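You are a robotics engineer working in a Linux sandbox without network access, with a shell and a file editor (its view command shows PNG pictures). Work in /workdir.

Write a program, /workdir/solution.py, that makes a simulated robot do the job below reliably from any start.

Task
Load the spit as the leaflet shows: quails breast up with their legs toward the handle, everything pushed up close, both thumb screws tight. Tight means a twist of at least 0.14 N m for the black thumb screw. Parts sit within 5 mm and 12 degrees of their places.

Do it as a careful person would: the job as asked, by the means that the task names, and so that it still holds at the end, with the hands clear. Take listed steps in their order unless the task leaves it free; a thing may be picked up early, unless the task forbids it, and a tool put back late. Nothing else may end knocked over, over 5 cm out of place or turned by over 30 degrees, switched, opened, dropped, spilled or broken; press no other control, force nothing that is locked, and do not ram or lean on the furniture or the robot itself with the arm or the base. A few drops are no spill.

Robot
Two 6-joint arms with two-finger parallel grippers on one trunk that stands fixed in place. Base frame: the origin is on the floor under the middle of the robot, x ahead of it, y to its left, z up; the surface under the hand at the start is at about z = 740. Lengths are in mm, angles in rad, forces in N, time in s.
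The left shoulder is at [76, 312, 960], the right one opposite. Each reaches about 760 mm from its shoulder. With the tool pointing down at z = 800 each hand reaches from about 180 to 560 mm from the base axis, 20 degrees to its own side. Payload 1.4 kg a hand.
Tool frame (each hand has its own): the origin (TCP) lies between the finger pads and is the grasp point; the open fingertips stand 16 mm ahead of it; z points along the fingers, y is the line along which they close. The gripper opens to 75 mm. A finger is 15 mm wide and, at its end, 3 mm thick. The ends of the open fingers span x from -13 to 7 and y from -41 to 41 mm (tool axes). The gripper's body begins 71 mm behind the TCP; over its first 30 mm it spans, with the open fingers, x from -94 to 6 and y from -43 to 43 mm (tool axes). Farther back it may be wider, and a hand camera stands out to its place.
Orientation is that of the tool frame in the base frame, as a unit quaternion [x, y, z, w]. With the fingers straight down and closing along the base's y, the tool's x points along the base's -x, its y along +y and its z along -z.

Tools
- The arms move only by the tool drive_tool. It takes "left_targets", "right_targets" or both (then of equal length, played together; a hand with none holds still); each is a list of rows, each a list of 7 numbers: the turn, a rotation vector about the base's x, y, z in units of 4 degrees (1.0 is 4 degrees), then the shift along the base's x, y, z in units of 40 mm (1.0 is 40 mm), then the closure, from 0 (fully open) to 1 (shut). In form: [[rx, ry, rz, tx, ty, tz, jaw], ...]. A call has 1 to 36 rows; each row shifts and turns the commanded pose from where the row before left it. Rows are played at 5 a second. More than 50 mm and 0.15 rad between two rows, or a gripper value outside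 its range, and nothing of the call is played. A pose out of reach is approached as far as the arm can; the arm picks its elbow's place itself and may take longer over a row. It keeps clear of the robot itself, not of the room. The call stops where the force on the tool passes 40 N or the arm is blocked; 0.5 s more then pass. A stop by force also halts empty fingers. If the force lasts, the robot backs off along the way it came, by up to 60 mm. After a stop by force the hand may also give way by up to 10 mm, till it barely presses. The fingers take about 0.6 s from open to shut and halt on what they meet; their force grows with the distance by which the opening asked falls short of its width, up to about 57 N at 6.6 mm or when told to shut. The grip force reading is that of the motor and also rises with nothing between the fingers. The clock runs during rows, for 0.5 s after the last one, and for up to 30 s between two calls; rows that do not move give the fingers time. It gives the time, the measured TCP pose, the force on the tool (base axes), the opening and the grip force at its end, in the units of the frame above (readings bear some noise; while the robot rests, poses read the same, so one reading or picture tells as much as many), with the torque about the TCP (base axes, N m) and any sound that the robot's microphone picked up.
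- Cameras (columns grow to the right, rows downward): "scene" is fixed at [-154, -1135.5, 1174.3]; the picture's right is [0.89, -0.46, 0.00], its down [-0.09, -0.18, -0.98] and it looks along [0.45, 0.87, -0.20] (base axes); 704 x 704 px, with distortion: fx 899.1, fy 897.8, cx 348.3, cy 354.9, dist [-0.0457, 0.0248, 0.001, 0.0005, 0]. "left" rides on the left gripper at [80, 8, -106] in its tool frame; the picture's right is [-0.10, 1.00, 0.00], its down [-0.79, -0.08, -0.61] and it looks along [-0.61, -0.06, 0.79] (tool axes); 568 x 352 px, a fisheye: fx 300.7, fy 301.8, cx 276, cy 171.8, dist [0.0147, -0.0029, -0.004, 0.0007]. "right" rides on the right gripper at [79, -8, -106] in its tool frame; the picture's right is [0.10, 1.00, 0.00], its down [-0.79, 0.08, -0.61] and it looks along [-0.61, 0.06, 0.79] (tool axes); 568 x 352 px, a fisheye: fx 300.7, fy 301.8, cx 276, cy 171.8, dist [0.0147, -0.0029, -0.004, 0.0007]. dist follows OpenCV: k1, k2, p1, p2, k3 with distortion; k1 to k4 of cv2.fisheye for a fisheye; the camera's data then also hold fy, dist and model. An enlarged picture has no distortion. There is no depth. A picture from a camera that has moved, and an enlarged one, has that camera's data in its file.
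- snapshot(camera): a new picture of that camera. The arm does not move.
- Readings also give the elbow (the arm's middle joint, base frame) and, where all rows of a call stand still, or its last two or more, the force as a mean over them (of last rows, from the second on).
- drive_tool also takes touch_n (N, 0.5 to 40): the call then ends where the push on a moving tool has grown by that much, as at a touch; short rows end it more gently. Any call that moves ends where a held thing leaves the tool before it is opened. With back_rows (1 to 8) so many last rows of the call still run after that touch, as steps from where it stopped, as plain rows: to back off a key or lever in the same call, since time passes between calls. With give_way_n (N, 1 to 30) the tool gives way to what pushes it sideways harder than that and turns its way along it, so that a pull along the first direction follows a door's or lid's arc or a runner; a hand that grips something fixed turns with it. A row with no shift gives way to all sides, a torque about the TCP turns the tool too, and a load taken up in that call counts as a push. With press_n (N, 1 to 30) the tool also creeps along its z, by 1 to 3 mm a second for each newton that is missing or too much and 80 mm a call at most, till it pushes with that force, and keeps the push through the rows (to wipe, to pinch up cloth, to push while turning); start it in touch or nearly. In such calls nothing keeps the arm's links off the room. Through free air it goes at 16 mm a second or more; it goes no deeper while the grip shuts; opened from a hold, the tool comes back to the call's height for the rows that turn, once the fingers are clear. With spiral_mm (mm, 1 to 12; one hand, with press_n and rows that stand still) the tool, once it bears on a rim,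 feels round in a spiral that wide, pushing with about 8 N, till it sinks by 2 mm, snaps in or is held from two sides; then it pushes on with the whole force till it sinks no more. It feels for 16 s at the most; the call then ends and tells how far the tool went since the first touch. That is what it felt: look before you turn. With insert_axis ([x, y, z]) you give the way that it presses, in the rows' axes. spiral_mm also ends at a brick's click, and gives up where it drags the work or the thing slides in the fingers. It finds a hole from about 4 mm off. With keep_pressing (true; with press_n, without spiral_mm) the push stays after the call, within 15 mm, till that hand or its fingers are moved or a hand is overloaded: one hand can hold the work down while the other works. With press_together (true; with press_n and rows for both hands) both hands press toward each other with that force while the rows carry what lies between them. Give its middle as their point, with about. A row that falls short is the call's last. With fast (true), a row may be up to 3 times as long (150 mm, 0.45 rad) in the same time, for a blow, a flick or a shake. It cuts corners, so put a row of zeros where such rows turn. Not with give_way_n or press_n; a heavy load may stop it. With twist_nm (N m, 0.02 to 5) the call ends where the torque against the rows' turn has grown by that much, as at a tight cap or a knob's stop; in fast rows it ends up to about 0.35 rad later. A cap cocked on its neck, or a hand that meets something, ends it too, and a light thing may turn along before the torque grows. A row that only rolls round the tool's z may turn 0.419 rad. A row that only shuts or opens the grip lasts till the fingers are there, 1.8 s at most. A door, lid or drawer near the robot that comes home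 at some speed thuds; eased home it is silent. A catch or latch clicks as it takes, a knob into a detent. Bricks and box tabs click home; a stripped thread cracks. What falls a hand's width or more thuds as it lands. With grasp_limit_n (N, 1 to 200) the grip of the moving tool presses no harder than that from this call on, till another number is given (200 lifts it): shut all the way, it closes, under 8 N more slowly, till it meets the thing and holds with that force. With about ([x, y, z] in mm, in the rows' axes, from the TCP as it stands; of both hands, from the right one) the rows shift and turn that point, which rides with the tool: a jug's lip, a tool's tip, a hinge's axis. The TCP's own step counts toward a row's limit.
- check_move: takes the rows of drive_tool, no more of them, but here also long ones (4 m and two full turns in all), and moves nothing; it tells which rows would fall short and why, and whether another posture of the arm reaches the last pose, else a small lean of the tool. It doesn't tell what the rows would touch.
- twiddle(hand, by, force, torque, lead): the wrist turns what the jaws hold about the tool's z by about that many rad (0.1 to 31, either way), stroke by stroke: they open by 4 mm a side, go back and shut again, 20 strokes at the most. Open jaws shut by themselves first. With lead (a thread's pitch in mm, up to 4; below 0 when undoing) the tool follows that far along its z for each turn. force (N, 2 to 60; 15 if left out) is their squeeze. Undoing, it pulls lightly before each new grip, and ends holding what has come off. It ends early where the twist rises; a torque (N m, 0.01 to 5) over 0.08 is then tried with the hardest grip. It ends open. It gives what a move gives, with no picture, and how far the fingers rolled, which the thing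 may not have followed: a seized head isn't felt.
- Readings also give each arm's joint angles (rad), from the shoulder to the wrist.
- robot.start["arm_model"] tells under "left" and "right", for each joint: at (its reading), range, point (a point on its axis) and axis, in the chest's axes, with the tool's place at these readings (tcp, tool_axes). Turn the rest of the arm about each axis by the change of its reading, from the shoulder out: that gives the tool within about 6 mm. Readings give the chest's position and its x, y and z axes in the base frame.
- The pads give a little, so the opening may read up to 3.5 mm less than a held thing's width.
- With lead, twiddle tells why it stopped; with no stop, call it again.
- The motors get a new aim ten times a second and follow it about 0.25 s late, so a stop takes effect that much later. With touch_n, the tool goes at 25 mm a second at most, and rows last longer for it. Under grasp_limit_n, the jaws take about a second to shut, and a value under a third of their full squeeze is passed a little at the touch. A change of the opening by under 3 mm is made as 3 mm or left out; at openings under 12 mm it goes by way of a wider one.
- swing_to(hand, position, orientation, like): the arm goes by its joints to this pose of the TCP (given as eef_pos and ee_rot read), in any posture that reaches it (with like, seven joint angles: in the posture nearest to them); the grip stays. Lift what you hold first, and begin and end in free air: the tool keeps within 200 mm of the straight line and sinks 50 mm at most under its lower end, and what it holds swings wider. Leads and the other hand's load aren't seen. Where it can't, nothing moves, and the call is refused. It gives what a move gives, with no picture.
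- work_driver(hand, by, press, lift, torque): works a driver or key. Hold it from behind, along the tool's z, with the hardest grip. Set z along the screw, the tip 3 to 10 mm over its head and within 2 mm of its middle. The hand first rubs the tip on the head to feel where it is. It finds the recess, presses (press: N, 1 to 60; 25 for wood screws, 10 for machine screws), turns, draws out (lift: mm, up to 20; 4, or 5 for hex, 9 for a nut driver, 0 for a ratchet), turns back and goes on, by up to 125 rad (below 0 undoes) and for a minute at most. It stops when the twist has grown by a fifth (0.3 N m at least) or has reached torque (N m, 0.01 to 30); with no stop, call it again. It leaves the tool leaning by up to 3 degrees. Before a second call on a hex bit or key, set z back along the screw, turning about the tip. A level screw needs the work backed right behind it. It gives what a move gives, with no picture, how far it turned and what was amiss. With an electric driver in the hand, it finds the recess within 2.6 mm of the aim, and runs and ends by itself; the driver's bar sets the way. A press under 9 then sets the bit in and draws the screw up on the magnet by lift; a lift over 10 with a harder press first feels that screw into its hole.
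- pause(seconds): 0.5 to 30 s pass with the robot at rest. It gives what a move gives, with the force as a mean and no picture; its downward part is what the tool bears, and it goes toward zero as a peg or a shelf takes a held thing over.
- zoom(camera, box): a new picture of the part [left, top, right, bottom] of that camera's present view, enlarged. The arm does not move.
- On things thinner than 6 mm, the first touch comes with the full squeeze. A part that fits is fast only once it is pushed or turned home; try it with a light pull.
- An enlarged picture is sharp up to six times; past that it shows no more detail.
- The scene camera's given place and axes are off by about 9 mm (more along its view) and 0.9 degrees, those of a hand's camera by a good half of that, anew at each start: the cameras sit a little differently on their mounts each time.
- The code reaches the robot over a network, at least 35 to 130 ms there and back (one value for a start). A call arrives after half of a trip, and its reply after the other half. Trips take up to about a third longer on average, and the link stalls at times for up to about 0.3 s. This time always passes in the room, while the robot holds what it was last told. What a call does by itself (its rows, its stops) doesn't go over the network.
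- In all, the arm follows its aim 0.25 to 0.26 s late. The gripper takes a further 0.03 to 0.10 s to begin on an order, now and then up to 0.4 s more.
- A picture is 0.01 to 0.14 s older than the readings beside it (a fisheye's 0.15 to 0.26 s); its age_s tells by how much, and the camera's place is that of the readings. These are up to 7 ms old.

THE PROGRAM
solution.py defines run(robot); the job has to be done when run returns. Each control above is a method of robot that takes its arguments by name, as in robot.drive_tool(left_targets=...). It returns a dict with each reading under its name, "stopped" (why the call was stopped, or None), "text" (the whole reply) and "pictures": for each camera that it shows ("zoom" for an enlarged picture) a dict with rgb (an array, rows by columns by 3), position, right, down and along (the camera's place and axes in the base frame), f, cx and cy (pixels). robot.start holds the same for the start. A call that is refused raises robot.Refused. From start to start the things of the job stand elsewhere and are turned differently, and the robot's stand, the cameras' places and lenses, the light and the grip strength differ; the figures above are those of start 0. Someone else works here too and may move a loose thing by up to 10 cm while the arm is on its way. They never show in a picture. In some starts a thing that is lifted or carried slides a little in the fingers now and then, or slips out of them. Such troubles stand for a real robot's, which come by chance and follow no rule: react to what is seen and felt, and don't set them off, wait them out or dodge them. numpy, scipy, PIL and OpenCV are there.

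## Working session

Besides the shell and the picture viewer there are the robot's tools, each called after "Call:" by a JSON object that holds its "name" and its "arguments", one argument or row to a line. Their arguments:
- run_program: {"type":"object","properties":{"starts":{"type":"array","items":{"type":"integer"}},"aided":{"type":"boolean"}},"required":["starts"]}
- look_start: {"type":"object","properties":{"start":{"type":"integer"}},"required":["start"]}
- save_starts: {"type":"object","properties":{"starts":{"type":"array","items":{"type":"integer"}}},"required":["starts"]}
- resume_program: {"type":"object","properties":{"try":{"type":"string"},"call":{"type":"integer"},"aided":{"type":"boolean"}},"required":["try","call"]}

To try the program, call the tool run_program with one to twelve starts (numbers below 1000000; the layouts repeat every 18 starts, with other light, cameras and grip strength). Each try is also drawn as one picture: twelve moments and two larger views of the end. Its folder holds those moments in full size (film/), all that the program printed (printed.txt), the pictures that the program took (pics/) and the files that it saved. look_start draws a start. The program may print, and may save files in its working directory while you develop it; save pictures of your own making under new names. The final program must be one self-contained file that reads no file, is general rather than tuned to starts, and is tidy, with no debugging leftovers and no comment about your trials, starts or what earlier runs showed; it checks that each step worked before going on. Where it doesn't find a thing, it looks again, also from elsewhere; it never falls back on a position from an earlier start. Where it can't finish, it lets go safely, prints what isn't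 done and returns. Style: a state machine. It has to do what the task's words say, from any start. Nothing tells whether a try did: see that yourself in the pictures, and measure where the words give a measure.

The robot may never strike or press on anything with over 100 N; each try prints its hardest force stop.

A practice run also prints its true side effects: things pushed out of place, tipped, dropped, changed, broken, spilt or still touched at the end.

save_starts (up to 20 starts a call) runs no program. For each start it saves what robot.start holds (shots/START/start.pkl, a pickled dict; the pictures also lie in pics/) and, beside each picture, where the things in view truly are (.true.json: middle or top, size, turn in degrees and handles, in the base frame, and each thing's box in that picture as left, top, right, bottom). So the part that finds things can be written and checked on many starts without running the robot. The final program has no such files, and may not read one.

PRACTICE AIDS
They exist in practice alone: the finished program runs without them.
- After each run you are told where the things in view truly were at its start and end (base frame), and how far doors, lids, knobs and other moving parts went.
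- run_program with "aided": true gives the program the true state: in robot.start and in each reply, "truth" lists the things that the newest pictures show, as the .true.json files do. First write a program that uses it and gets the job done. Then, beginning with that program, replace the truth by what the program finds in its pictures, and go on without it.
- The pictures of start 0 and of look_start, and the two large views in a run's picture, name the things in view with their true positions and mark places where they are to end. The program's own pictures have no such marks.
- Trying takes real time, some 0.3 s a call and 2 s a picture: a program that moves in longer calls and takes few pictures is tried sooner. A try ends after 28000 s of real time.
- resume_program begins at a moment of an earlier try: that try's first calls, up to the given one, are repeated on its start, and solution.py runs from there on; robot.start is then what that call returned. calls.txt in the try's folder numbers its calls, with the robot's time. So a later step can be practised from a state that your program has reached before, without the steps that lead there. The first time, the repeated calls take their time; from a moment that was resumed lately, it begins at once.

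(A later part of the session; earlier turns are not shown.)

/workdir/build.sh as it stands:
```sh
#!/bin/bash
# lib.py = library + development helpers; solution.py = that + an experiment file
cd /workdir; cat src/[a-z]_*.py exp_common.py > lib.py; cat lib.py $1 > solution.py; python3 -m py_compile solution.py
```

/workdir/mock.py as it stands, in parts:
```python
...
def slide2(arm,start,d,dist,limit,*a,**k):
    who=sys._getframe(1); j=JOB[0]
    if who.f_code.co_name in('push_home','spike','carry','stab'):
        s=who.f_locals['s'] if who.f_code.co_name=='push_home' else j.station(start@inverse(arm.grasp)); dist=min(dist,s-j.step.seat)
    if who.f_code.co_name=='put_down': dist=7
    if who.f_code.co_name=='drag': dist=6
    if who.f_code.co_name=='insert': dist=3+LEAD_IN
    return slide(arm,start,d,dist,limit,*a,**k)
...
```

```bash
cd /workdir && cat src/l_screws.py
```

```text
# ---------------------------------------------------------------------------
# The thumb screws
# ---------------------------------------------------------------------------
LEAD_IN, THREAD_TRAVEL, PITCH = 3.5, 4.7, 0.8
TIGHT_HEIGHT = BOSS_TOP + SCREW_REACH - LEAD_IN - THREAD_TRAVEL
TWIST, WRIST_FRICTION = 0.19, 0.045  # N m; 0.14 count as tight
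AZIMUTHS = np.arange(-16, 16) * np.pi / 16
PROBES = 1.8 * np.array([(0, 0), (-1, 0), (1, 0), (0, 1), (0, -1), (0, 0), (-1.9, 0), (-1, 1), (-1, -1), (1.9, 0)])


class Screwer(Loader):
    """Standing the thumb screws in the end forks' bosses and turning them tight."""

    def screw_mounts(self, world, fork):
        kind, mounts = kind_of("screw"), []
        for arm, option in itertools.product(self.arms, kind.mounts):
            if self.best_azimuth(world, arm, fork, option)[0] < 4:
                mounts += [Mount(arm, option._replace(T=inverse(flip) @ option.T), flip) for flip in kind.alike]
        return mounts

    def best_azimuth(self, world, arm, fork, option):
        """The cost of standing a screw in the fork's boss from the best side, and that side."""
        knob, skip = apply(fork.T, (0, 0, BOSS_TOP + SCREW_REACH)), (fork, arm.held)
        low, high = ([grip_cost(world, arm, standing(knob + lift * EZ, azimuth), option, skip) for azimuth in AZIMUTHS]
                     for lift in (-LEAD_IN, 16))
        costs = np.maximum(low, np.maximum(np.roll(high, 2), np.roll(high, -2)))
        return costs.min(), AZIMUTHS[costs.argmin()]

    def find_boss(self, fork, arm, views, screws, spread):
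        """The top of an end fork's boss, from views taken by the hand that held its screw at the poses in screws."""
        for view, T in zip(self.world.screen(views, fork.place, 40, [fork, arm.held]), screws):
            view.screens.append(Thing("screw", SCREW, T))
        T, found = locate(fork.name, [fork.T], grid([4, 2, 2], 1.0) @ fork.T[:3, :3].T, views, spread)
        if found < 0.3:
            raise Trouble("the end fork's boss is not seen")
        return apply(T, BOSS_TOP * EZ)

    def hover(self, arm, fork, flip):
        """Looks at the boss from three sides; returns the tool's pose that has the held screw's tip on its top."""
        cost, azimuth = self.best_azimuth(self.world, arm, fork, Grip(flip @ arm.grasp, arm.width, 0))
        if not np.isfinite(cost):
            raise Trouble("the screw is not held well for the boss")
        top, views, screws = apply(fork.T, BOSS_TOP * EZ), [], []
        for swing in (0.4, -0.4, 0.0):
            self.go(arm, standing(top + (SCREW_REACH + 16) * EZ, azimuth + swing) @ flip @ arm.grasp)
            views.append(arm.zoom(top, 80))
            screws.append(arm.held_pose)
        top = self.find_boss(fork, arm, views, screws, (0.05, 0.01, 0.05, 3, 2, 2))
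        self.check_hold(arm, SCREW_REACH * EX)
        return standing(top + SCREW_REACH * EZ, azimuth) @ flip @ arm.grasp

    def insert(self, arm, fork, flip):
        """Feels for the hole with the held screw, round where it is seen; tells whether the screw stands in it."""
        aim = self.hover(arm, fork, flip)
        tip, top = apply(inverse(arm.grasp), SCREW_REACH * EX), apply(aim @ inverse(arm.grasp), SCREW_REACH * EX)
        away = unit((top - (aim @ arm.mount)[:3, 3]) * [1, 1, 0])
        across, rims = np.cross(EZ, away), [top[2]]

        def depth():
            return np.percentile(rims, 60) - apply(arm.tool, tip)[2]

        for ahead, aside in PROBES:
            start = shifted(aim, (np.percentile(rims, 60) - top[2] + 3) * EZ + ahead * away + aside * across)
            arm.glide(start, 5)
            arm.settle(start, 0.6, 5, [EZ])
            arm.slide(start, -EZ, LEAD_IN + 5, 1.5, 3)
            if 1.2 < depth() < LEAD_IN:
                arm.slide(arm.tool, -EZ, LEAD_IN + 2.5 - depth(), 3.0, 3)
            view = self.check_hold(arm, SCREW_REACH * EX)
            seen = apply(arm.held_pose, SCREW_REACH * EX)
            miss = self.find_boss(fork, arm, [view], [arm.held_pose], (0.04, 0.01, 0.03, 2, 1.5, 2)) - seen
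            sunk = miss @ np.cross(across, unit(view.eye - seen))
            centred = abs(miss @ across) < 0.9 + 0.9 * min(len(rims), 3) and abs(miss @ away) < 6
            if centred and 2.2 < depth() < LEAD_IN + 3.5 and depth() + sunk > 4.6:
                return True
            rims.append(apply(arm.tool, tip)[2])
            arm.glide(shifted(arm.tool, (3 + max(depth(), 0)) * EZ), 4)
        return False

    def measure_screw(self, screw, fork):
        """Looks at a screw in its boss and returns how deep its tip is in."""
        views = self.views_of(screw, 3)
        for shifts in (grid([12, 8, 6], 1.0), grid([30, 8, 6], 1.5)):
            T, found = locate("screw", [screw.T], shifts @ self.rod.T[:3, :3].T, views, (0.01, 0.1, 0.1, 3, 3, 3))
            if found > kind_of("screw").sure:
                break
        else:
            raise Missing("the screw does not stand in its boss")
        screw.put(T)
        guess = shifted(fork.T, self.along * (self.along @ (apply(T, SCREW_REACH * EX) - fork.place)))
        self.world.screen(views, fork.place, 40, [fork])
        T, found = locate(fork.name, [guess], grid([4, 2, 2], 1.0) @ fork.T[:3, :3].T, views, (0.08, 0.02, 0.05, 3, 2, 2))
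        if found > 0.3:
            fork.put(T)
        return BOSS_TOP - apply(inverse(fork.T) @ screw.T, SCREW_REACH * EX)[2]

    def best_swing(self, screw, fork):
        """The arm, the grip and the azimuths of the longest clear stroke round the knob."""
        strokes = []
        for arm, tilt in itertools.product(self.arms, (0.15, 0.3, 0.5, 0.7, 0.9, 1.1)):
            option, run = knob_grip(tilt)._replace(spare=12), []
            for azimuth in np.r_[AZIMUTHS[::-1], AZIMUTHS[::-1] - 2 * np.pi]:
                T = standing(screw.place - 2 * EZ, azimuth)
                run = run + [azimuth] if grip_cost(self.world, arm, T, option, (screw, fork)) < 3 else []
                strokes.append((min(len(run), 15) - 4 * tilt, len(strokes), arm, option, run[-15:]))
        _, _, arm, option, run = max(strokes)
        if len(run) < 4:
            raise Trouble("no hand can turn the screw")
        return arm, option, run[0], run[-1]

    def turn_knob(self, screw, fork, undo=False):
        """Turns a screw stroke by stroke until it twice holds against the twist, or undoes it by one stroke.

        While it turns, the hand bears toward the stand, so that it does not draw the fork away from its seat."""
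        arm, option, first, last = self.best_swing(screw, fork)
        first, last = (last, first) if undo else (first, last)
        knob, middle, travel, held_up = screw.place - 1.5 * self.along, (first + last) / 2, 0.0, []

        def arc(start, end, step, bias=0.0):
            path = [arm.reach(standing(knob - bias * self.along, start + (end - start) * share) @ option.T, 0.0)
                    for share in eased(abs(end - start) / step)]
            return [q for q in path if q is not None]

        def azimuth():
            y = arm.tool[:3, 1]
            return middle + (np.arctan2(-y[0], y[1]) - middle + np.pi) % (2 * np.pi) - np.pi

        self.use(arm, option.width + option.spare)
        self.go(arm, backed(standing(knob, first) @ option.T, APPROACH))
        arm.glide(standing(knob, first) @ option.T, 8)
        for _ in range(60):
            start = standing(knob, first) @ option.T
            if arm.settle(start, 1.0, 4, [EZ]) > 3.5 and arm.settle(start, 2.0, 4, [EZ]) > 3.5:
                raise self.world.failure(start, "the fingers do not get round the knob")
            arm.set_fingers(0, grasp_limit_n=float(np.clip(30 + 10 * (travel - THREAD_TRAVEL - 1), 30, 50)))
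            if abs(arm.width + 1 - option.width) > 3:
                raise Trouble("the fingers missed the screw's knob")
            end, step = (max(last, first - 0.8), 0.05) if any(held_up[-3:]) else (last, 0.1)
            arm.follow(arc(first, end, step, 4.0) + arc(end, end, step), np.zeros(6), twist_nm=1.0 if undo else TWIST)
            held_up.append("torque grew" in (arm.stopped or "") or arm.twist > TWIST + WRIST_FRICTION)
            travel += PITCH * (first - azimuth()) / (2 * np.pi)
            knob[2] = max(screw.place[2] - travel, min(screw.place[2], fork.place[2] + TIGHT_HEIGHT))
            arm.set_fingers(option.width + option.spare)
            arm.keep_in_step()
            if sum(held_up[-4:]) == 2 or undo:
                break
            arm.follow(arc(azimuth(), first, 0.125))
        screw.put(pose(screw.T[:3, :3], np.r_[screw.place[:2], knob[2]]))
        arm.withdraw(-35 * arm.tool[:3, 2])
        return sum(held_up[-4:]) == 2
```

```bash
cd /workdir && sed -i "s/=='insert': dist=3+LEAD_IN/=='insert': dist=3.05+LEAD_IN/" mock.py && timeout 300 python3 mock.py 17 2>&1 | tail -4 | cut -c1-200; ./build.sh exp9.py; df -h /workdir | tail -1
```

```text
   spike right look 0.58 z [  0.   11.4 -56.2]
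   transfer end fork [575.  322.8] -> [505. -60.] fetch 2s
Trouble in state set_screw: the screw does not go into the boss
   end recover 9 0 changes 3 calls 648 rows 4396 pics 159 cpu 41 routes 142 4s
/dev/vda        252G   12G   70G  15% /
```

Call:
{"name": "run_program", "arguments": {
  "starts": [45,23,34,24,28,29,30,20,31,35,26,22],
  "aided": true
}}

```text
start 45: the program ran to its end; ended at 3698 s after 2114 calls; force stops 1, the hardest at 45 N; side effects: none; picture: runs/050_start45/film.png
truly, at the start (base frame, mm): brass spit bearing middle [363.0, 66.0, 755.0], turned 87.0 degrees; end fork middle [503.0, -184.0, 756.0], turned -62.0 degrees; raw quail middle [363.0, -244.0, 771.0], turned -87.0 degrees; double fork middle [493.0, 97.0, 751.0], turned -68.0 degrees; raw quail middle [360.0, -370.0, 771.0], turned -96.0 degrees; double fork middle [583.0, 13.0, 751.0], turned -133.0 degrees; raw quail middle [358.0, -496.0, 771.0], turned -88.0 degrees; end fork middle [415.0, -23.0, 756.0], turned -160.0 degrees; wooden spit handle middle [626.0, -556.0, 753.0], turned 158.0 degrees; black thumb screw middle [427.0, 239.0, 749.0], turned -107.0 degrees; black thumb screw middle [499.0, 191.0, 762.0], turned -64.0 degrees; thumb screw holder middle [340.0, 215.0, 749.0], turned -90.0 degrees; steel quail tray middle [361.0, -369.0, 747.0], turned -91.0 degrees
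truly, at the end (base frame, mm): brass spit bearing middle [541.0, 128.0, 819.0], turned 90.0 degrees; end fork middle [541.0, -212.0, 824.0], turned 87.0 degrees; raw quail middle [541.0, -63.0, 824.0], turned -93.0 degrees; double fork middle [540.0, -117.0, 819.0], turned 90.0 degrees; raw quail middle [538.0, 46.0, 824.0], turned -93.0 degrees; double fork middle [540.0, -8.0, 819.0], turned 94.0 degrees; raw quail middle [542.0, -171.0, 824.0], turned -90.0 degrees; end fork middle [539.0, 86.0, 824.0], turned -94.0 degrees; wooden spit handle middle [539.0, -292.0, 819.0], turned -91.0 degrees; black thumb screw middle [540.0, -229.0, 852.0], turned 148.0 degrees; black thumb screw middle [540.0, 104.0, 852.0], turned 134.0 degrees; steel quail tray middle [360.0, -369.0, 747.0], turned -91.0 degrees; thumb screw holder middle [340.0, 215.0, 749.0], turned -90.0 degrees
Trouble in state clear: the fingers did not get hold of the screw
Trouble in state mount: the quail has slipped out of the right hand
Trouble in state mount: the end fork has slipped out of the right hand
Trouble in state clear: the end fork has slipped out of the right hand
Trouble in state clear: the end fork has slipped out of the right hand
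loaded 9 screws 2

start 23: the program ran to its end; ended at 4439 s after 2826 calls; force stops 0; side effects: none; picture: runs/050_start23/film.png
truly, at the start (base frame, mm): brass spit bearing middle [366.0, 430.0, 755.0], turned 179.0 degrees; end fork middle [300.0, 4.0, 756.0], turned -139.0 degrees; raw quail middle [346.0, -128.0, 771.0], turned -87.0 degrees; double fork middle [552.0, -114.0, 751.0], turned 11.0 degrees; raw quail middle [343.0, -254.0, 771.0], turned -96.0 degrees; double fork middle [489.0, 119.0, 751.0], turned 148.0 degrees; raw quail middle [341.0, -380.0, 771.0], turned -88.0 degrees; end fork middle [461.0, 215.0, 756.0], turned -9.0 degrees; wooden spit handle middle [491.0, -357.0, 753.0], turned 171.0 degrees; black thumb screw middle [651.0, 148.0, 753.0], turned 60.0 degrees; black thumb screw middle [322.0, 116.0, 752.0], turned 60.0 degrees; steel quail tray middle [343.0, -253.0, 747.0], turned -91.0 degrees; thumb screw holder middle [340.0, 315.0, 749.0], turned -90.0 degrees
truly, at the end (base frame, mm): raw quail middle [539.0, 37.0, 824.0], turned -90.0 degrees; double fork middle [539.0, 91.0, 819.0], turned -90.0 degrees; raw quail middle [539.0, 145.0, 824.0], turned -89.0 degrees; double fork middle [541.0, -17.0, 819.0], turned 90.0 degrees; raw quail middle [541.0, -71.0, 824.0], turned -90.0 degrees; end fork middle [541.0, -111.0, 824.0], turned 90.0 degrees; wooden spit handle middle [539.0, -190.0, 819.0], turned -90.0 degrees; steel quail tray middle [343.0, -253.0, 747.0], turned -91.0 degrees; thumb screw holder middle [340.0, 315.0, 749.0], turned -90.0 degrees; leaflet middle [760.0, -156.0, 873.0], turned -85.0 degrees
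Trouble in state clear: the fingers did not get hold of the screw
Trouble in state inspect: the quail is not seen on the rod
Trouble in state inspect: the quail is not seen on the rod
Trouble in state turn_screw: the screw does not stand in its boss
Trouble in state fetch: the fingers did not get hold of the screw
Trouble in state fetch: the fingers did not get hold of the screw
Trouble in state search: not found: screw
Trouble in state search: not found: screw
Trouble in state search: not found: screw
Trouble in state search: not found: screw
Trouble in state search: not found: screw
Trouble in state search: not found: screw
Trouble in state search: not found: screw
cut off
loaded 9 screws 1

start 34: the program ran to its end; ended at 3038 s after 1695 calls; force stops 0; side effects: none; picture: runs/050_start34/film.png
truly, at the start (base frame, mm): brass spit bearing middle [425.0, 405.0, 755.0], turned 41.0 degrees; end fork middle [335.0, 478.0, 756.0], turned 148.0 degrees; raw quail middle [461.0, -32.0, 771.0], turned -86.0 degrees; double fork middle [581.0, 174.0, 751.0], turned 112.0 degrees; raw quail middle [460.0, -158.0, 771.0], turned -95.0 degrees; double fork middle [585.0, -15.0, 751.0], turned 107.0 degrees; raw quail middle [460.0, -284.0, 771.0], turned -87.0 degrees; end fork middle [470.0, 462.0, 756.0], turned 164.0 degrees; wooden spit handle middle [553.0, -439.0, 753.0], turned 81.0 degrees; black thumb screw middle [516.0, 394.0, 762.0], turned 68.0 degrees; black thumb screw middle [419.0, 152.0, 753.0], turned 85.0 degrees; thumb screw holder middle [340.0, 365.0, 749.0], turned -90.0 degrees; steel quail tray middle [460.0, -157.0, 747.0], turned -90.0 degrees
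truly, at the end (base frame, mm): brass spit bearing middle [540.0, 278.0, 819.0], turned 89.0 degrees; end fork middle [539.0, 237.0, 824.0], turned -93.0 degrees; raw quail middle [541.0, -20.0, 824.0], turned -88.0 degrees; double fork middle [540.0, 142.0, 819.0], turned 90.0 degrees; raw quail middle [539.0, 196.0, 824.0], turned -90.0 degrees; double fork middle [541.0, 34.0, 819.0], turned 90.0 degrees; raw quail middle [540.0, 88.0, 824.0], turned -90.0 degrees; end fork middle [541.0, -62.0, 824.0], turned 87.0 degrees; wooden spit handle middle [540.0, -142.0, 819.0], turned -90.0 degrees; black thumb screw middle [540.0, -80.0, 852.0], turned 119.0 degrees; black thumb screw middle [540.0, 254.0, 852.0], turned 81.0 degrees; thumb screw holder middle [340.0, 365.0, 749.0], turned -90.0 degrees
loaded 9 screws 2

start 24: the program ran to its end; ended at 3069 s after 1751 calls; force stops 0; side effects: none; picture: runs/050_start24/film.png
truly, at the start (base frame, mm): brass spit bearing middle [408.0, 223.0, 755.0], turned 90.0 degrees; end fork middle [564.0, 405.0, 756.0], turned 86.0 degrees; raw quail middle [299.0, -89.0, 771.0], turned -83.0 degrees; double fork middle [468.0, -19.0, 751.0], turned -84.0 degrees; raw quail middle [305.0, -215.0, 771.0], turned -92.0 degrees; double fork middle [321.0, 102.0, 751.0], turned 150.0 degrees; raw quail middle [313.0, -340.0, 771.0], turned -84.0 degrees; end fork middle [330.0, 250.0, 756.0], turned 172.0 degrees; wooden spit handle middle [430.0, -166.0, 753.0], turned 81.0 degrees; black thumb screw middle [466.0, 73.0, 749.0], turned -4.0 degrees; black thumb screw middle [391.0, 414.0, 753.0], turned -47.0 degrees; steel quail tray middle [306.0, -214.0, 747.0], turned -87.0 degrees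; thumb screw holder middle [290.0, 365.0, 749.0], turned -90.0 degrees; leaflet middle [663.0, -35.0, 873.0], turned -102.0 degrees
truly, at the end (base frame, mm): brass spit bearing middle [490.0, 278.0, 819.0], turned -90.0 degrees; end fork middle [491.0, -61.0, 824.0], turned 86.0 degrees; raw quail middle [492.0, -20.0, 824.0], turned -90.0 degrees; double fork middle [490.0, 34.0, 819.0], turned -90.0 degrees; raw quail middle [491.0, 88.0, 824.0], turned -90.0 degrees; double fork middle [490.0, 142.0, 819.0], turned 91.0 degrees; raw quail middle [489.0, 196.0, 824.0], turned -89.0 degrees; end fork middle [489.0, 237.0, 824.0], turned -93.0 degrees; wooden spit handle middle [490.0, -141.0, 819.0], turned -90.0 degrees; black thumb screw middle [490.0, 254.0, 852.0], turned 177.0 degrees; black thumb screw middle [490.0, -79.0, 852.0], turned -164.0 degrees; thumb screw holder middle [290.0, 365.0, 749.0], turned -90.0 degrees; steel quail tray middle [306.0, -214.0, 747.0], turned -87.0 degrees
Trouble in state set_screw: the end fork's boss is not seen
loaded 9 screws 2

start 28: the program ran to its end; ended at 4114 s after 2485 calls; force stops 0; side effects: none; picture: runs/050_start28/film.png
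truly, at the start (base frame, mm): brass spit bearing middle [330.0, 211.0, 755.0], turned 144.0 degrees; end fork middle [598.0, 135.0, 756.0], turned -168.0 degrees; raw quail middle [384.0, -134.0, 771.0], turned -88.0 degrees; double fork middle [636.0, 327.0, 751.0], turned -69.0 degrees; raw quail middle [380.0, -260.0, 771.0], turned -97.0 degrees; double fork middle [592.0, -192.0, 751.0], turned -60.0 degrees; raw quail middle [376.0, -386.0, 771.0], turned -89.0 degrees; end fork middle [437.0, 176.0, 756.0], turned 129.0 degrees; wooden spit handle middle [476.0, 68.0, 753.0], turned 89.0 degrees; black thumb screw middle [580.0, 213.0, 753.0], turned 116.0 degrees; black thumb screw middle [368.0, 100.0, 749.0], turned -112.0 degrees; thumb screw holder middle [340.0, 315.0, 749.0], turned -90.0 degrees; steel quail tray middle [380.0, -259.0, 747.0], turned -92.0 degrees
truly, at the end (base frame, mm): brass spit bearing middle [540.0, 228.0, 819.0], turned 89.0 degrees; end fork middle [541.0, -112.0, 824.0], turned 87.0 degrees; raw quail middle [541.0, -70.0, 824.0], turned -90.0 degrees; double fork middle [540.0, -16.0, 819.0], turned -90.0 degrees; raw quail middle [539.0, 146.0, 824.0], turned -90.0 degrees; double fork middle [540.0, 92.0, 819.0], turned -90.0 degrees; raw quail middle [539.0, 38.0, 824.0], turned -90.0 degrees; end fork middle [539.0, 186.0, 824.0], turned -93.0 degrees; wooden spit handle middle [539.0, -192.0, 819.0], turned -90.0 degrees; black thumb screw middle [540.0, 204.0, 852.0], turned 117.0 degrees; black thumb screw middle [540.0, -130.0, 852.0], turned 69.0 degrees; thumb screw holder middle [340.0, 315.0, 749.0], turned -90.0 degrees; steel quail tray middle [380.0, -259.0, 747.0], turned -92.0 degrees
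Trouble in state mount: the quail has slipped out of the right hand
Trouble in state inspect: the double fork is not seen on the rod
Trouble in state set_screw: the end fork's boss is not seen
Trouble in state set_screw: the end fork's boss is not seen
Trouble in state set_screw: the end fork's boss is not seen
Trouble in state set_screw: the end fork's boss is not seen
Trouble in state set_screw: the end fork's boss is not seen
Trouble in state set_screw: the end fork's boss is not seen
Trouble in state set_screw: the end fork's boss is not seen
Trouble in state turn_screw: the screw does not stand in its boss
loaded 9 screws 2

start 29: the program ran to its end; ended at 3515 s after 2104 calls; force stops 0; side effects: none; picture: runs/050_start29/film.png
truly, at the start (base frame, mm): brass spit bearing middle [441.0, 413.0, 755.0], turned -8.0 degrees; end fork middle [434.0, 40.0, 756.0], turned -154.0 degrees; raw quail middle [383.0, -126.0, 771.0], turned -83.0 degrees; double fork middle [631.0, 108.0, 751.0], turned -79.0 degrees; raw quail middle [388.0, -252.0, 771.0], turned -92.0 degrees; double fork middle [552.0, 243.0, 751.0], turned -135.0 degrees; raw quail middle [395.0, -378.0, 771.0], turned -84.0 degrees; end fork middle [617.0, 490.0, 756.0], turned -10.0 degrees; wooden spit handle middle [499.0, -347.0, 753.0], turned 94.0 degrees; black thumb screw middle [408.0, 179.0, 749.0], turned 35.0 degrees; black thumb screw middle [338.0, 79.0, 753.0], turned 39.0 degrees; thumb screw holder middle [340.0, 365.0, 749.0], turned -90.0 degrees; steel quail tray middle [389.0, -251.0, 747.0], turned -87.0 degrees
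truly, at the end (base frame, mm): brass spit bearing middle [540.0, 278.0, 819.0], turned -90.0 degrees; end fork middle [539.0, 237.0, 824.0], turned -93.0 degrees; raw quail middle [542.0, -21.0, 824.0], turned -91.0 degrees; double fork middle [540.0, 34.0, 819.0], turned -84.0 degrees; raw quail middle [537.0, 88.0, 824.0], turned -94.0 degrees; double fork middle [540.0, 142.0, 819.0], turned 89.0 degrees; raw quail middle [539.0, 196.0, 824.0], turned -91.0 degrees; end fork middle [541.0, -62.0, 824.0], turned 86.0 degrees; wooden spit handle middle [540.0, -143.0, 819.0], turned -90.0 degrees; black thumb screw middle [540.0, -80.0, 852.0], turned 65.0 degrees; black thumb screw middle [540.0, 254.0, 852.0], turned 118.0 degrees; thumb screw holder middle [340.0, 365.0, 749.0], turned -90.0 degrees; steel quail tray middle [382.0, -251.0, 747.0], turned -85.0 degrees
Trouble in state change_hands: a straight move leaves the reach of the left arm
Trouble in state turn_screw: the screw does not stand in its boss
loaded 9 screws 2

start 30: the program ran to its end; ended at 3295 s after 1955 calls; force stops 0; side effects: none; picture: runs/050_start30/film.png
truly, at the start (base frame, mm): brass spit bearing middle [506.0, 151.0, 755.0], turned 102.0 degrees; end fork middle [508.0, 498.0, 756.0], turned -66.0 degrees; raw quail middle [455.0, -22.0, 771.0], turned -88.0 degrees; double fork middle [519.0, 404.0, 751.0], turned 70.0 degrees; raw quail middle [450.0, -148.0, 771.0], turned -97.0 degrees; double fork middle [609.0, 7.0, 751.0], turned 75.0 degrees; raw quail middle [447.0, -274.0, 771.0], turned -89.0 degrees; end fork middle [513.0, 284.0, 756.0], turned -137.0 degrees; wooden spit handle middle [599.0, -263.0, 753.0], turned -115.0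 degrees; black thumb screw middle [430.0, 486.0, 753.0], turned -51.0 degrees; black thumb screw middle [470.0, 108.0, 749.0], turned -64.0 degrees; thumb screw holder middle [440.0, 415.0, 749.0], turned -90.0 degrees
truly, at the end (base frame, mm): brass spit bearing middle [640.0, 328.0, 819.0], turned 90.0 degrees; end fork middle [641.0, -11.0, 824.0], turned 87.0 degrees; raw quail middle [641.0, 30.0, 824.0], turned -88.0 degrees; double fork middle [641.0, 84.0, 819.0], turned -90.0 degrees; raw quail middle [640.0, 138.0, 824.0], turned -90.0 degrees; double fork middle [640.0, 192.0, 819.0], turned 90.0 degrees; raw quail middle [639.0, 246.0, 824.0], turned -91.0 degrees; end fork middle [639.0, 287.0, 824.0], turned -92.0 degrees; wooden spit handle middle [640.0, -91.0, 819.0], turned -89.0 degrees; black thumb screw middle [640.0, -28.0, 852.0], turned 163.0 degrees; black thumb screw middle [640.0, 304.0, 852.0], turned 126.0 degrees; thumb screw holder middle [440.0, 415.0, 749.0], turned -90.0 degrees
Trouble in state mount: a straight move leaves the reach of the right arm
loaded 9 screws 2

start 20: the program ran to its end; ended at 3660 s after 2152 calls; force stops 0; side effects: none; picture: runs/050_start20/film.png
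truly, at the start (base frame, mm): brass spit bearing middle [452.0, 380.0, 755.0], turned 149.0 degrees; end fork middle [557.0, 70.0, 756.0], turned -85.0 degrees; raw quail middle [389.0, -39.0, 771.0], turned -85.0 degrees; double fork middle [542.0, 157.0, 751.0], turned 26.0 degrees; raw quail middle [390.0, -165.0, 771.0], turned -94.0 degrees; double fork middle [525.0, -54.0, 751.0], turned -31.0 degrees; raw quail middle [392.0, -291.0, 771.0], turned -86.0 degrees; end fork middle [693.0, 451.0, 756.0], turned 79.0 degrees; wooden spit handle middle [592.0, -299.0, 753.0], turned -84.0 degrees; black thumb screw middle [358.0, 119.0, 753.0], turned 114.0 degrees; black thumb screw middle [491.0, 222.0, 749.0], turned -22.0 degrees; steel quail tray middle [390.0, -164.0, 747.0], turned -89.0 degrees; thumb screw holder middle [390.0, 365.0, 749.0], turned -90.0 degrees
truly, at the end (base frame, mm): brass spit bearing middle [590.0, 278.0, 819.0], turned -91.0 degrees; end fork middle [589.0, 237.0, 824.0], turned -92.0 degrees; raw quail middle [590.0, 88.0, 824.0], turned -91.0 degrees; double fork middle [591.0, 34.0, 819.0], turned 90.0 degrees; raw quail middle [591.0, -20.0, 824.0], turned -90.0 degrees; double fork middle [590.0, 142.0, 819.0], turned -91.0 degrees; raw quail middle [589.0, 196.0, 824.0], turned -91.0 degrees; end fork middle [591.0, -61.0, 824.0], turned 87.0 degrees; wooden spit handle middle [589.0, -141.0, 819.0], turned -90.0 degrees; black thumb screw middle [590.0, 254.0, 852.0], turned 145.0 degrees; black thumb screw middle [590.0, -78.0, 852.0], turned -172.0 degrees; thumb screw holder middle [390.0, 365.0, 749.0], turned -90.0 degrees
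Trouble in state turn_screw: the screw is not all the way in
loaded 9 screws 2

start 31: the program ran to its end; ended at 5424 s after 3238 calls; force stops 0; side effects: qs screw0 on the floor; picture: runs/050_start31/film.png
truly, at the start (base frame, mm): brass spit bearing middle [421.0, 322.0, 755.0], turned 66.0 degrees; end fork middle [570.0, 466.0, 756.0], turned 5.0 degrees; raw quail middle [449.0, 18.0, 771.0], turned -85.0 degrees; double fork middle [471.0, 243.0, 751.0], turned -90.0 degrees; raw quail middle [450.0, -108.0, 771.0], turned -94.0 degrees; double fork middle [625.0, 145.0, 751.0], turned 59.0 degrees; raw quail middle [452.0, -234.0, 771.0], turned -86.0 degrees; end fork middle [417.0, 509.0, 756.0], turned -174.0 degrees; wooden spit handle middle [428.0, -375.0, 753.0], turned -20.0 degrees; black thumb screw middle [322.0, 503.0, 753.0], turned -58.0 degrees; black thumb screw middle [384.0, 213.0, 753.0], turned 180.0 degrees; thumb screw holder middle [390.0, 415.0, 749.0], turned -90.0 degrees; steel quail tray middle [450.0, -107.0, 747.0], turned -89.0 degrees
truly, at the end (base frame, mm): brass spit bearing middle [590.0, 328.0, 819.0], turned -91.0 degrees; end fork middle [590.0, -11.0, 824.0], turned 90.0 degrees; raw quail middle [589.0, 245.0, 824.0], turned -90.0 degrees; double fork middle [591.0, 83.0, 819.0], turned -90.0 degrees; raw quail middle [589.0, 137.0, 824.0], turned -90.0 degrees; double fork middle [589.0, 191.0, 819.0], turned 90.0 degrees; raw quail middle [591.0, 29.0, 824.0], turned -90.0 degrees; end fork middle [589.0, 286.0, 824.0], turned -93.0 degrees; wooden spit handle middle [590.0, -90.0, 819.0], turned -90.0 degrees; black thumb screw middle [119.0, 1457.0, 13.0], turned -176.0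 degrees; black thumb screw middle [590.0, 304.0, 852.0], turned -146.0 degrees; thumb screw holder middle [390.0, 415.0, 749.0], turned -90.0 degrees; steel quail tray middle [436.0, -105.0, 747.0], turned -85.0 degrees; leaflet middle [879.0, 206.0, 873.0], turned -89.0 degrees
Trouble in state fetch: the end fork has slipped out of the left hand
Trouble in state fetch: the screw has slipped out of the left hand
Trouble in state search: not found: screw
Trouble in state search: not found: screw
Trouble in state search: not found: screw
Trouble in state search: not found: screw
Trouble in state search: not found: screw
Trouble in state search: not found: screw
Trouble in state search: not found: screw
Trouble in state search: not found: screw
Trouble in state search: not found: screw
Trouble in state search: not found: screw
Trouble in state search: not found: screw
cut off
loaded 9 screws 1

start 35: the program ran to its end; ended at 3304 s after 1850 calls; force stops 0; side effects: none; picture: runs/050_start35/film.png
truly, at the start (base frame, mm): brass spit bearing middle [509.0, 253.0, 755.0], turned -152.0 degrees; end fork middle [592.0, 327.0, 756.0], turned 14.0 degrees; raw quail middle [426.0, -194.0, 771.0], turned -80.0 degrees; double fork middle [673.0, 79.0, 751.0], turned 180.0 degrees; raw quail middle [438.0, -319.0, 771.0], turned -89.0 degrees; double fork middle [428.0, 58.0, 751.0], turned 31.0 degrees; raw quail middle [452.0, -444.0, 771.0], turned -81.0 degrees; end fork middle [619.0, -15.0, 756.0], turned -43.0 degrees; wooden spit handle middle [634.0, -146.0, 753.0], turned 101.0 degrees; black thumb screw middle [421.0, 379.0, 753.0], turned 164.0 degrees; black thumb screw middle [404.0, 270.0, 769.0], turned 130.0 degrees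; thumb screw holder middle [407.0, 242.0, 749.0], turned -83.0 degrees; steel quail tray middle [438.0, -318.0, 747.0], turned -84.0 degrees
truly, at the end (base frame, mm): brass spit bearing middle [591.0, 178.0, 819.0], turned 90.0 degrees; end fork middle [590.0, -161.0, 824.0], turned 90.0 degrees; raw quail middle [591.0, -12.0, 824.0], turned -90.0 degrees; double fork middle [590.0, -66.0, 819.0], turned 90.0 degrees; raw quail middle [589.0, 96.0, 824.0], turned -90.0 degrees; double fork middle [589.0, 42.0, 819.0], turned -90.0 degrees; raw quail middle [591.0, -120.0, 824.0], turned -90.0 degrees; end fork middle [589.0, 136.0, 824.0], turned -93.0 degrees; wooden spit handle middle [591.0, -240.0, 819.0], turned -89.0 degrees; black thumb screw middle [590.0, -178.0, 852.0], turned -131.0 degrees; steel quail tray middle [438.0, -318.0, 747.0], turned -84.0 degrees; thumb screw holder middle [408.0, 242.0, 749.0], turned -84.0 degrees
Trouble in state mount: the quail has slipped out of the right hand
Trouble in state change_hands: a straight move leaves the reach of the left arm
loaded 9 screws 2

start 26: the program ran to its end; ended at 4252 s after 2424 calls; force stops 0; side effects: none; picture: runs/050_start26/film.png
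truly, at the start (base frame, mm): brass spit bearing middle [452.0, 221.0, 755.0], turned -68.0 degrees; end fork middle [330.0, 175.0, 756.0], turned -19.0 degrees; raw quail middle [350.0, -38.0, 771.0], turned -81.0 degrees; double fork middle [463.0, 439.0, 751.0], turned -178.0 degrees; raw quail middle [359.0, -164.0, 771.0], turned -90.0 degrees; double fork middle [534.0, 233.0, 751.0], turned -103.0 degrees; raw quail middle [369.0, -289.0, 771.0], turned -82.0 degrees; end fork middle [464.0, 106.0, 756.0], turned -149.0 degrees; wooden spit handle middle [518.0, -45.0, 753.0], turned 45.0 degrees; black thumb screw middle [392.0, 358.0, 753.0], turned -89.0 degrees; black thumb screw middle [425.0, 310.0, 753.0], turned 173.0 degrees; steel quail tray middle [359.0, -163.0, 747.0], turned -85.0 degrees; thumb screw holder middle [340.0, 415.0, 749.0], turned -90.0 degrees
truly, at the end (base frame, mm): brass spit bearing middle [541.0, 328.0, 819.0], turned 90.0 degrees; end fork middle [539.0, 287.0, 824.0], turned -93.0 degrees; raw quail middle [541.0, 30.0, 824.0], turned -90.0 degrees; double fork middle [541.0, 84.0, 819.0], turned 90.0 degrees; raw quail middle [541.0, 138.0, 824.0], turned -90.0 degrees; raw quail middle [539.0, 246.0, 824.0], turned -90.0 degrees; end fork middle [541.0, -12.0, 824.0], turned 87.0 degrees; wooden spit handle middle [540.0, -91.0, 819.0], turned -89.0 degrees; black thumb screw middle [540.0, -29.0, 852.0], turned -150.0 degrees; black thumb screw middle [540.0, 304.0, 852.0], turned -104.0 degrees; thumb screw holder middle [340.0, 415.0, 749.0], turned -90.0 degrees
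Trouble in state inspect: the double fork is not seen on the rod
Trouble in state inspect: the end fork is not seen on the rod
Trouble in state turn_screw: the screw does not stand in its boss
Trouble in state turn_screw: the screw does not stand in its boss
Trouble in state turn_screw: the screw does not stand in its boss
loaded 9 screws 2

start 22: the program ran to its end; ended at 3004 s after 1795 calls; force stops 0; side effects: none; picture: runs/050_start22/film.png
truly, at the start (base frame, mm): brass spit bearing middle [522.0, 335.0, 755.0], turned 71.0 degrees; end fork middle [586.0, 396.0, 756.0], turned -109.0 degrees; raw quail middle [451.0, -35.0, 771.0], turned -89.0 degrees; double fork middle [541.0, 231.0, 751.0], turned -177.0 degrees; raw quail middle [444.0, -161.0, 771.0], turned -98.0 degrees; double fork middle [316.0, 176.0, 751.0], turned -25.0 degrees; raw quail middle [439.0, -287.0, 771.0], turned -90.0 degrees; end fork middle [414.0, 335.0, 756.0], turned -60.0 degrees; wooden spit handle middle [321.0, -194.0, 753.0], turned 103.0 degrees; black thumb screw middle [428.0, 183.0, 749.0], turned -6.0 degrees; black thumb screw middle [322.0, 373.0, 753.0], turned -62.0 degrees; steel quail tray middle [445.0, -160.0, 747.0], turned -93.0 degrees; thumb screw holder middle [290.0, 465.0, 749.0], turned -90.0 degrees
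truly, at the end (base frame, mm): end fork middle [491.0, 39.0, 824.0], turned 87.0 degrees; raw quail middle [489.0, 296.0, 824.0], turned -90.0 degrees; double fork middle [490.0, 134.0, 819.0], turned 91.0 degrees; raw quail middle [491.0, 80.0, 824.0], turned -89.0 degrees; double fork middle [490.0, 242.0, 819.0], turned -90.0 degrees; raw quail middle [490.0, 188.0, 824.0], turned -90.0 degrees; wooden spit handle middle [490.0, -41.0, 819.0], turned -90.0 degrees; black thumb screw middle [490.0, 354.0, 852.0], turned -141.0 degrees; black thumb screw middle [490.0, 21.0, 852.0], turned 81.0 degrees; thumb screw holder middle [290.0, 465.0, 749.0], turned -90.0 degrees
loaded 9 screws 2
```

```bash
cd /workdir && cat S && grep -n "TROUBLE\|STATE" runs/050_start31/log.txt | tail -40 | cut -c1-200
```

```text
#!/bin/bash
awk -v a=$3 -v b=$4 '$1>=a && $1<=b' /workdir/runs/$1_start$2/log.txt | grep -v "fit_at_spot\|take_stock\|CHECK\|best_mount\|fit_on_rod\|rod_error\|wrong way${6:+\|$6}" | sed "s/\['_run_module_as_main', '_run_code', '<module>', //; s/; the commanded pose is now the measured one//" | cut -c1-${5:-160}
703:1743 STATE search screw
706:1753 TROUBLE Missing the screw does not stand in its boss ['_run_module_as_main', '_run_code', '<module>', 'search', 'measure_screw']
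722:1856 TROUBLE Trouble the left hand finds no place to look from ['<module>', 'search', 'look_again', 'take_stock', 'close_views', 'viewpoint']
739:1884 TROUBLE Missing not found: screw ['_run_module_as_main', '_run_code', '<module>', 'search']
741:1885 STATE recover screw
743:1885 STATE search screw
746:1895 TROUBLE Missing the screw does not stand in its boss ['_run_module_as_main', '_run_code', '<module>', 'search', 'measure_screw']
780:2034 TROUBLE Missing not found: screw ['_run_module_as_main', '_run_code', '<module>', 'search']
782:2035 STATE recover screw
784:2035 STATE search screw
787:2045 TROUBLE Missing the screw does not stand in its boss ['_run_module_as_main', '_run_code', '<module>', 'search', 'measure_screw']
821:2185 TROUBLE Missing not found: screw ['_run_module_as_main', '_run_code', '<module>', 'search']
823:2186 STATE recover screw
825:2186 STATE search screw
828:2196 TROUBLE Missing the screw does not stand in its boss ['_run_module_as_main', '_run_code', '<module>', 'search', 'measure_screw']
866:2335 TROUBLE Missing not found: screw ['_run_module_as_main', '_run_code', '<module>', 'search']
868:2336 STATE recover screw
870:2336 STATE search screw
873:2346 TROUBLE Missing the screw does not stand in its boss ['_run_module_as_main', '_run_code', '<module>', 'search', 'measure_screw']
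914:2485 TROUBLE Missing not found: screw ['_run_module_as_main', '_run_code', '<module>', 'search']
916:2486 STATE recover screw
918:2486 STATE search screw
921:2496 TROUBLE Missing the screw does not stand in its boss ['_run_module_as_main', '_run_code', '<module>', 'search', 'measure_screw']
958:2635 TROUBLE Missing not found: screw ['_run_module_as_main', '_run_code', '<module>', 'search']
960:2636 STATE recover screw
962:2636 STATE search screw
965:2646 TROUBLE Missing the screw does not stand in its boss ['_run_module_as_main', '_run_code', '<module>', 'search', 'measure_screw']
1001:2786 TROUBLE Missing not found: screw ['_run_module_as_main', '_run_code', '<module>', 'search']
1003:2787 STATE recover screw
1005:2787 STATE search screw
1008:2797 TROUBLE Missing the screw does not stand in its boss ['_run_module_as_main', '_run_code', '<module>', 'search', 'measure_screw']
1052:2936 TROUBLE Missing not found: screw ['_run_module_as_main', '_run_code', '<module>', 'search']
1054:2937 STATE recover screw
1056:2937 STATE search screw
1059:2947 TROUBLE Missing the screw does not stand in its boss ['_run_module_as_main', '_run_code', '<module>', 'search', 'measure_screw']
1100:3087 TROUBLE Missing not found: screw ['_run_module_as_main', '_run_code', '<module>', 'search']
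1102:3088 STATE recover screw
1104:3088 STATE search screw
1107:3098 TROUBLE Missing the screw does not stand in its boss ['_run_module_as_main', '_run_code', '<module>', 'search', 'measure_screw']
1147:3237 TROUBLE Missing not found: screw ['_run_module_as_main', '_run_code', '<module>', 'search']
```

```bash
cd /workdir && grep -n "TROUBLE\|STATE" runs/050_start23/log.txt | tail -50 | cut -c1-200
```

```text
592:1269 STATE push handle
596:1282 STATE inspect handle
602:1290 STATE review screw
616:1311 STATE fetch screw
623:1332 STATE set_screw screw
655:1416 STATE turn_screw screw
658:1427 TROUBLE Missing the screw does not stand in its boss ['_run_module_as_main', '_run_code', '<module>', 'turn_screw', 'measure_screw']
660:1428 STATE recover screw
663:1437 TROUBLE Missing the screw does not stand in its boss ['_run_module_as_main', '_run_code', '<module>', 'recover', 'measure_screw']
666:1453 STATE clear screw
668:1453 STATE fetch screw
675:1474 STATE set_screw screw
686:1497 STATE turn_screw screw
717:1643 STATE close_up screw
723:1653 STATE fetch screw
728:1670 TROUBLE Trouble the fingers did not get hold of the screw ['fetch', 'transfer', 'lift', 'take', 'failure']
730:1670 STATE recover screw
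734:1684 STATE clear screw
736:1684 STATE fetch screw
748:1714 TROUBLE Missing the screw is not where it was ['_run_module_as_main', '_run_code', '<module>', 'fetch', 'transfer', 'observe']
753:1734 TROUBLE Trouble the fingers did not get hold of the screw ['fetch', 'transfer', 'lift', 'take', 'failure']
755:1734 STATE recover screw
762:1747 TROUBLE Missing the screw is not where it was ['_run_module_as_main', '_run_code', '<module>', 'recover', 'observe']
769:1772 STATE search screw
772:1783 TROUBLE Missing the screw does not stand in its boss ['_run_module_as_main', '_run_code', '<module>', 'search', 'measure_screw']
804:1924 TROUBLE Missing not found: screw ['_run_module_as_main', '_run_code', '<module>', 'search']
806:1925 STATE recover screw
808:1925 STATE search screw
811:1934 TROUBLE Missing the screw does not stand in its boss ['_run_module_as_main', '_run_code', '<module>', 'search', 'measure_screw']
838:2074 TROUBLE Missing not found: screw ['_run_module_as_main', '_run_code', '<module>', 'search']
840:2075 STATE recover screw
842:2075 STATE search screw
845:2084 TROUBLE Missing the screw does not stand in its boss ['_run_module_as_main', '_run_code', '<module>', 'search', 'measure_screw']
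872:2224 TROUBLE Missing not found: screw ['_run_module_as_main', '_run_code', '<module>', 'search']
874:2225 STATE recover screw
876:2225 STATE search screw
879:2234 TROUBLE Missing the screw does not stand in its boss ['_run_module_as_main', '_run_code', '<module>', 'search', 'measure_screw']
903:2374 TROUBLE Missing not found: screw ['_run_module_as_main', '_run_code', '<module>', 'search']
905:2375 STATE recover screw
907:2375 STATE search screw
910:2384 TROUBLE Missing the screw does not stand in its boss ['_run_module_as_main', '_run_code', '<module>', 'search', 'measure_screw']
937:2525 TROUBLE Missing not found: screw ['_run_module_as_main', '_run_code', '<module>', 'search']
939:2526 STATE recover screw
941:2526 STATE search screw
944:2535 TROUBLE Missing the screw does not stand in its boss ['_run_module_as_main', '_run_code', '<module>', 'search', 'measure_screw']
968:2675 TROUBLE Missing not found: screw ['_run_module_as_main', '_run_code', '<module>', 'search']
970:2676 STATE recover screw
972:2676 STATE search screw
975:2685 TROUBLE Missing the screw does not stand in its boss ['_run_module_as_main', '_run_code', '<module>', 'search', 'measure_screw']
1001:2825 TROUBLE Missing not found: screw ['_run_module_as_main', '_run_code', '<module>', 'search']
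```

```bash
cd /workdir && ./S 050 31 1660 1745 190; grep -n "screw" runs/050_start31/log.txt | head -20 | cut -c1-190
```

```text
1704   not black [615.4 425.0 749.5] TRUE [590, 304, 852] y-146 t0
1704   not black [620.0 426.3 746.2] TRUE [590, 304, 852] y-146 t0
1704   not black [605.9 442.3 757.5] TRUE [590, 304, 852] y-146 t0
1704   not black [607.5 440.3 760.7] TRUE [590, 304, 852] y-146 t0
1704   identify 3 [622.0 440.0] 1 0.00 screw [615.4 425.0 749.5] x[57.3 0.1 0.0] z[-0.0 0.0 57.3] TRUE [590, 304, 852] y-146 t0
1715   not black [402.0 394.2 744.8] TRUE [590, 304, 852] y-146 t0
1715   not black [402.1 392.8 743.3] TRUE [590, 304, 852] y-146 t0
1715   not black [402.1 370.0 750.1] TRUE [590, 304, 852] y-146 t0
1715   not black [401.8 370.2 750.6] TRUE [590, 304, 852] y-146 t0
1715   identify 3 [386.5 386.1] 1 0.00 screw [402.0 394.2 744.8] x[-55.5 14.1 0.4] z[0.4 -0.1 57.3] TRUE [590, 304, 852] y-146 t0
1724   not black [394.6 449.5 760.0] TRUE [590, 304, 852] y-146 t0
1724   not black [397.4 454.4 756.6] TRUE [590, 304, 852] y-146 t0
1724   not black [401.0 461.6 747.3] TRUE [590, 304, 852] y-146 t0
1724   not black [397.7 461.8 747.2] TRUE [590, 304, 852] y-146 t0
1724   identify 3 [386.5 442.1] 1 0.00 screw [394.6 449.5 760.0] x[-0.3 -57.3 -0.2] z[0.0 -0.2 57.3] TRUE [590, 304, 852] y-146 t0
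1733   not black [614.6 348.8 746.4] TRUE [590, 304, 852] y-146 t0
1733   not black [619.7 346.8 742.7] TRUE [590, 304, 852] y-146 t0
1733   not black [618.4 346.6 787.0] TRUE [590, 304, 852] y-146 t0
1733   not black [618.0 346.9 787.6] TRUE [590, 304, 852] y-146 t0
1733   identify 3 [624.0 344.0] 1 0.00 screw [614.6 348.8 746.4] x[-13.4 55.7 -0.1] z[-0.0 0.1 57.3] TRUE [590, 304, 852] y-146 t0
1742   not black [631.2 261.8 749.5] TRUE [590, 304, 852] y-146 t0
1742   not black [625.5 267.7 749.8] TRUE [590, 304, 852] y-146 t0
1742   not black [627.1 275.4 768.7] TRUE [590, 304, 852] y-146 t0
1742   not black [627.0 275.5 768.9] TRUE [590, 304, 852] y-146 t0
1742   identify 3 [640.0 278.0] 1 0.00 screw [631.2 261.8 749.5] x[-57.3 0.5 -0.4] z[-0.4 0.0 57.3] TRUE [590, 304, 852] y-146 t0
1742 TROUBLE Missing not found: screw 'search']
1743 STATE recover screw
1743 STATE search screw
8:  91   identify 7 [382.0 198.0] 1 0.63 screw [380.7 197.7 755.7] x[-0.3 57.2 -2.5] z[0.0 2.5 57.2] TRUE [384, 213, 753] y180 t90
9:  91   identify 6 [330.0 510.0] 1 0.55 screw [330.9 510.0 755.0] x[-48.8 -30.0 1.8] z[1.6 0.9 57.3] TRUE [322, 503, 753] y-58 t90
531:1222 STATE review screw
545:1243 STATE fetch screw
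546:1249   observe screw 0.67 [380.9 198.2 754.8] y89.6 r[0.0 -2.5 -0.7] d[0.4 -0.3 1.8] TRUE [384, 213, 753] y180 t90
547:1249   best_mount 1.2 screw [380.9 198.2 754.8]
548:1253   last_look screw 0.84 [382.0 197.4 754.4] y89.4 r[0.0 0.2 -0.2] d[-0.7 -1.2 -0.4] TRUE [384, 213, 753] y180 t90
549:1257   took left screw 23.8 [-5.0 0.0 9.8] x[51.1 0.0 26.0] z[26.0 0.0 -51.1]
550:1260   check_hold screw 0.67 [380.3 197.5 774.7] y88.5 r[0.1 0.5 -0.9] d[-1.1 -0.4 0.3] TRUE [384, 214, 774] y179 t90
551:1261 CHECK set_screw (21s) call 1261 t 2149.3
552:1261 STATE set_screw screw
556:1271   check_hold screw 0.86 [587.5 301.4 888.1] y-136.5 r[0.1 -0.2 0.4] d[0.1 -0.8 -0.1] TRUE [590, 302, 875] y-144 t0
559:1284   check_hold screw 0.87 [590.7 299.2 873.9] y-93.3 r[0.1 -0.1 0.2] d[0.0 -0.1 -0.1] TRUE [593, 300, 861] y-144 t0
564:1298   check_hold screw 0.84 [590.9 302.8 874.1] y25.5 r[0.1 -0.0 0.0] d[0.0 -0.0 -0.0] TRUE [594, 304, 861] y-144 t1
568:1309   check_hold screw 0.87 [591.5 298.7 873.3] y-57.2 r[0.1 -0.0 -0.0] d[-0.0 0.0 -0.0] TRUE [594, 300, 861] y-144 t0
572:1321   check_hold screw 0.88 [592.6 302.0 873.7] y5.6 r[0.1 -0.0 -0.0] d[0.0 0.0 -0.0] TRUE [595, 303, 861] y-144 t1
577:1337   check_hold screw 0.89 [589.9 297.3 873.2] y-28.2 r[0.1 -0.0 -0.0] d[-0.0 -0.0 -0.0] TRUE [593, 298, 861] y-144 t1
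581:1352   check_hold screw 0.85 [591.4 300.7 873.9] y1.5 r[0.1 -0.0 0.0] d[0.0 0.0 0.0] TRUE [594, 301, 861] y-144 t0
587:1374   check_hold screw 0.82 [588.4 303.8 869.9] y-133.1 r[0.0 -0.3 0.2] d[-0.0 -0.0 0.1] TRUE [591, 305, 857] y-143 t0
590:1374   let_go screw [34.5 -0.0 53.5] x[-0.4 -0.1 -57.3] z[-31.7 -47.7 0.3]
```

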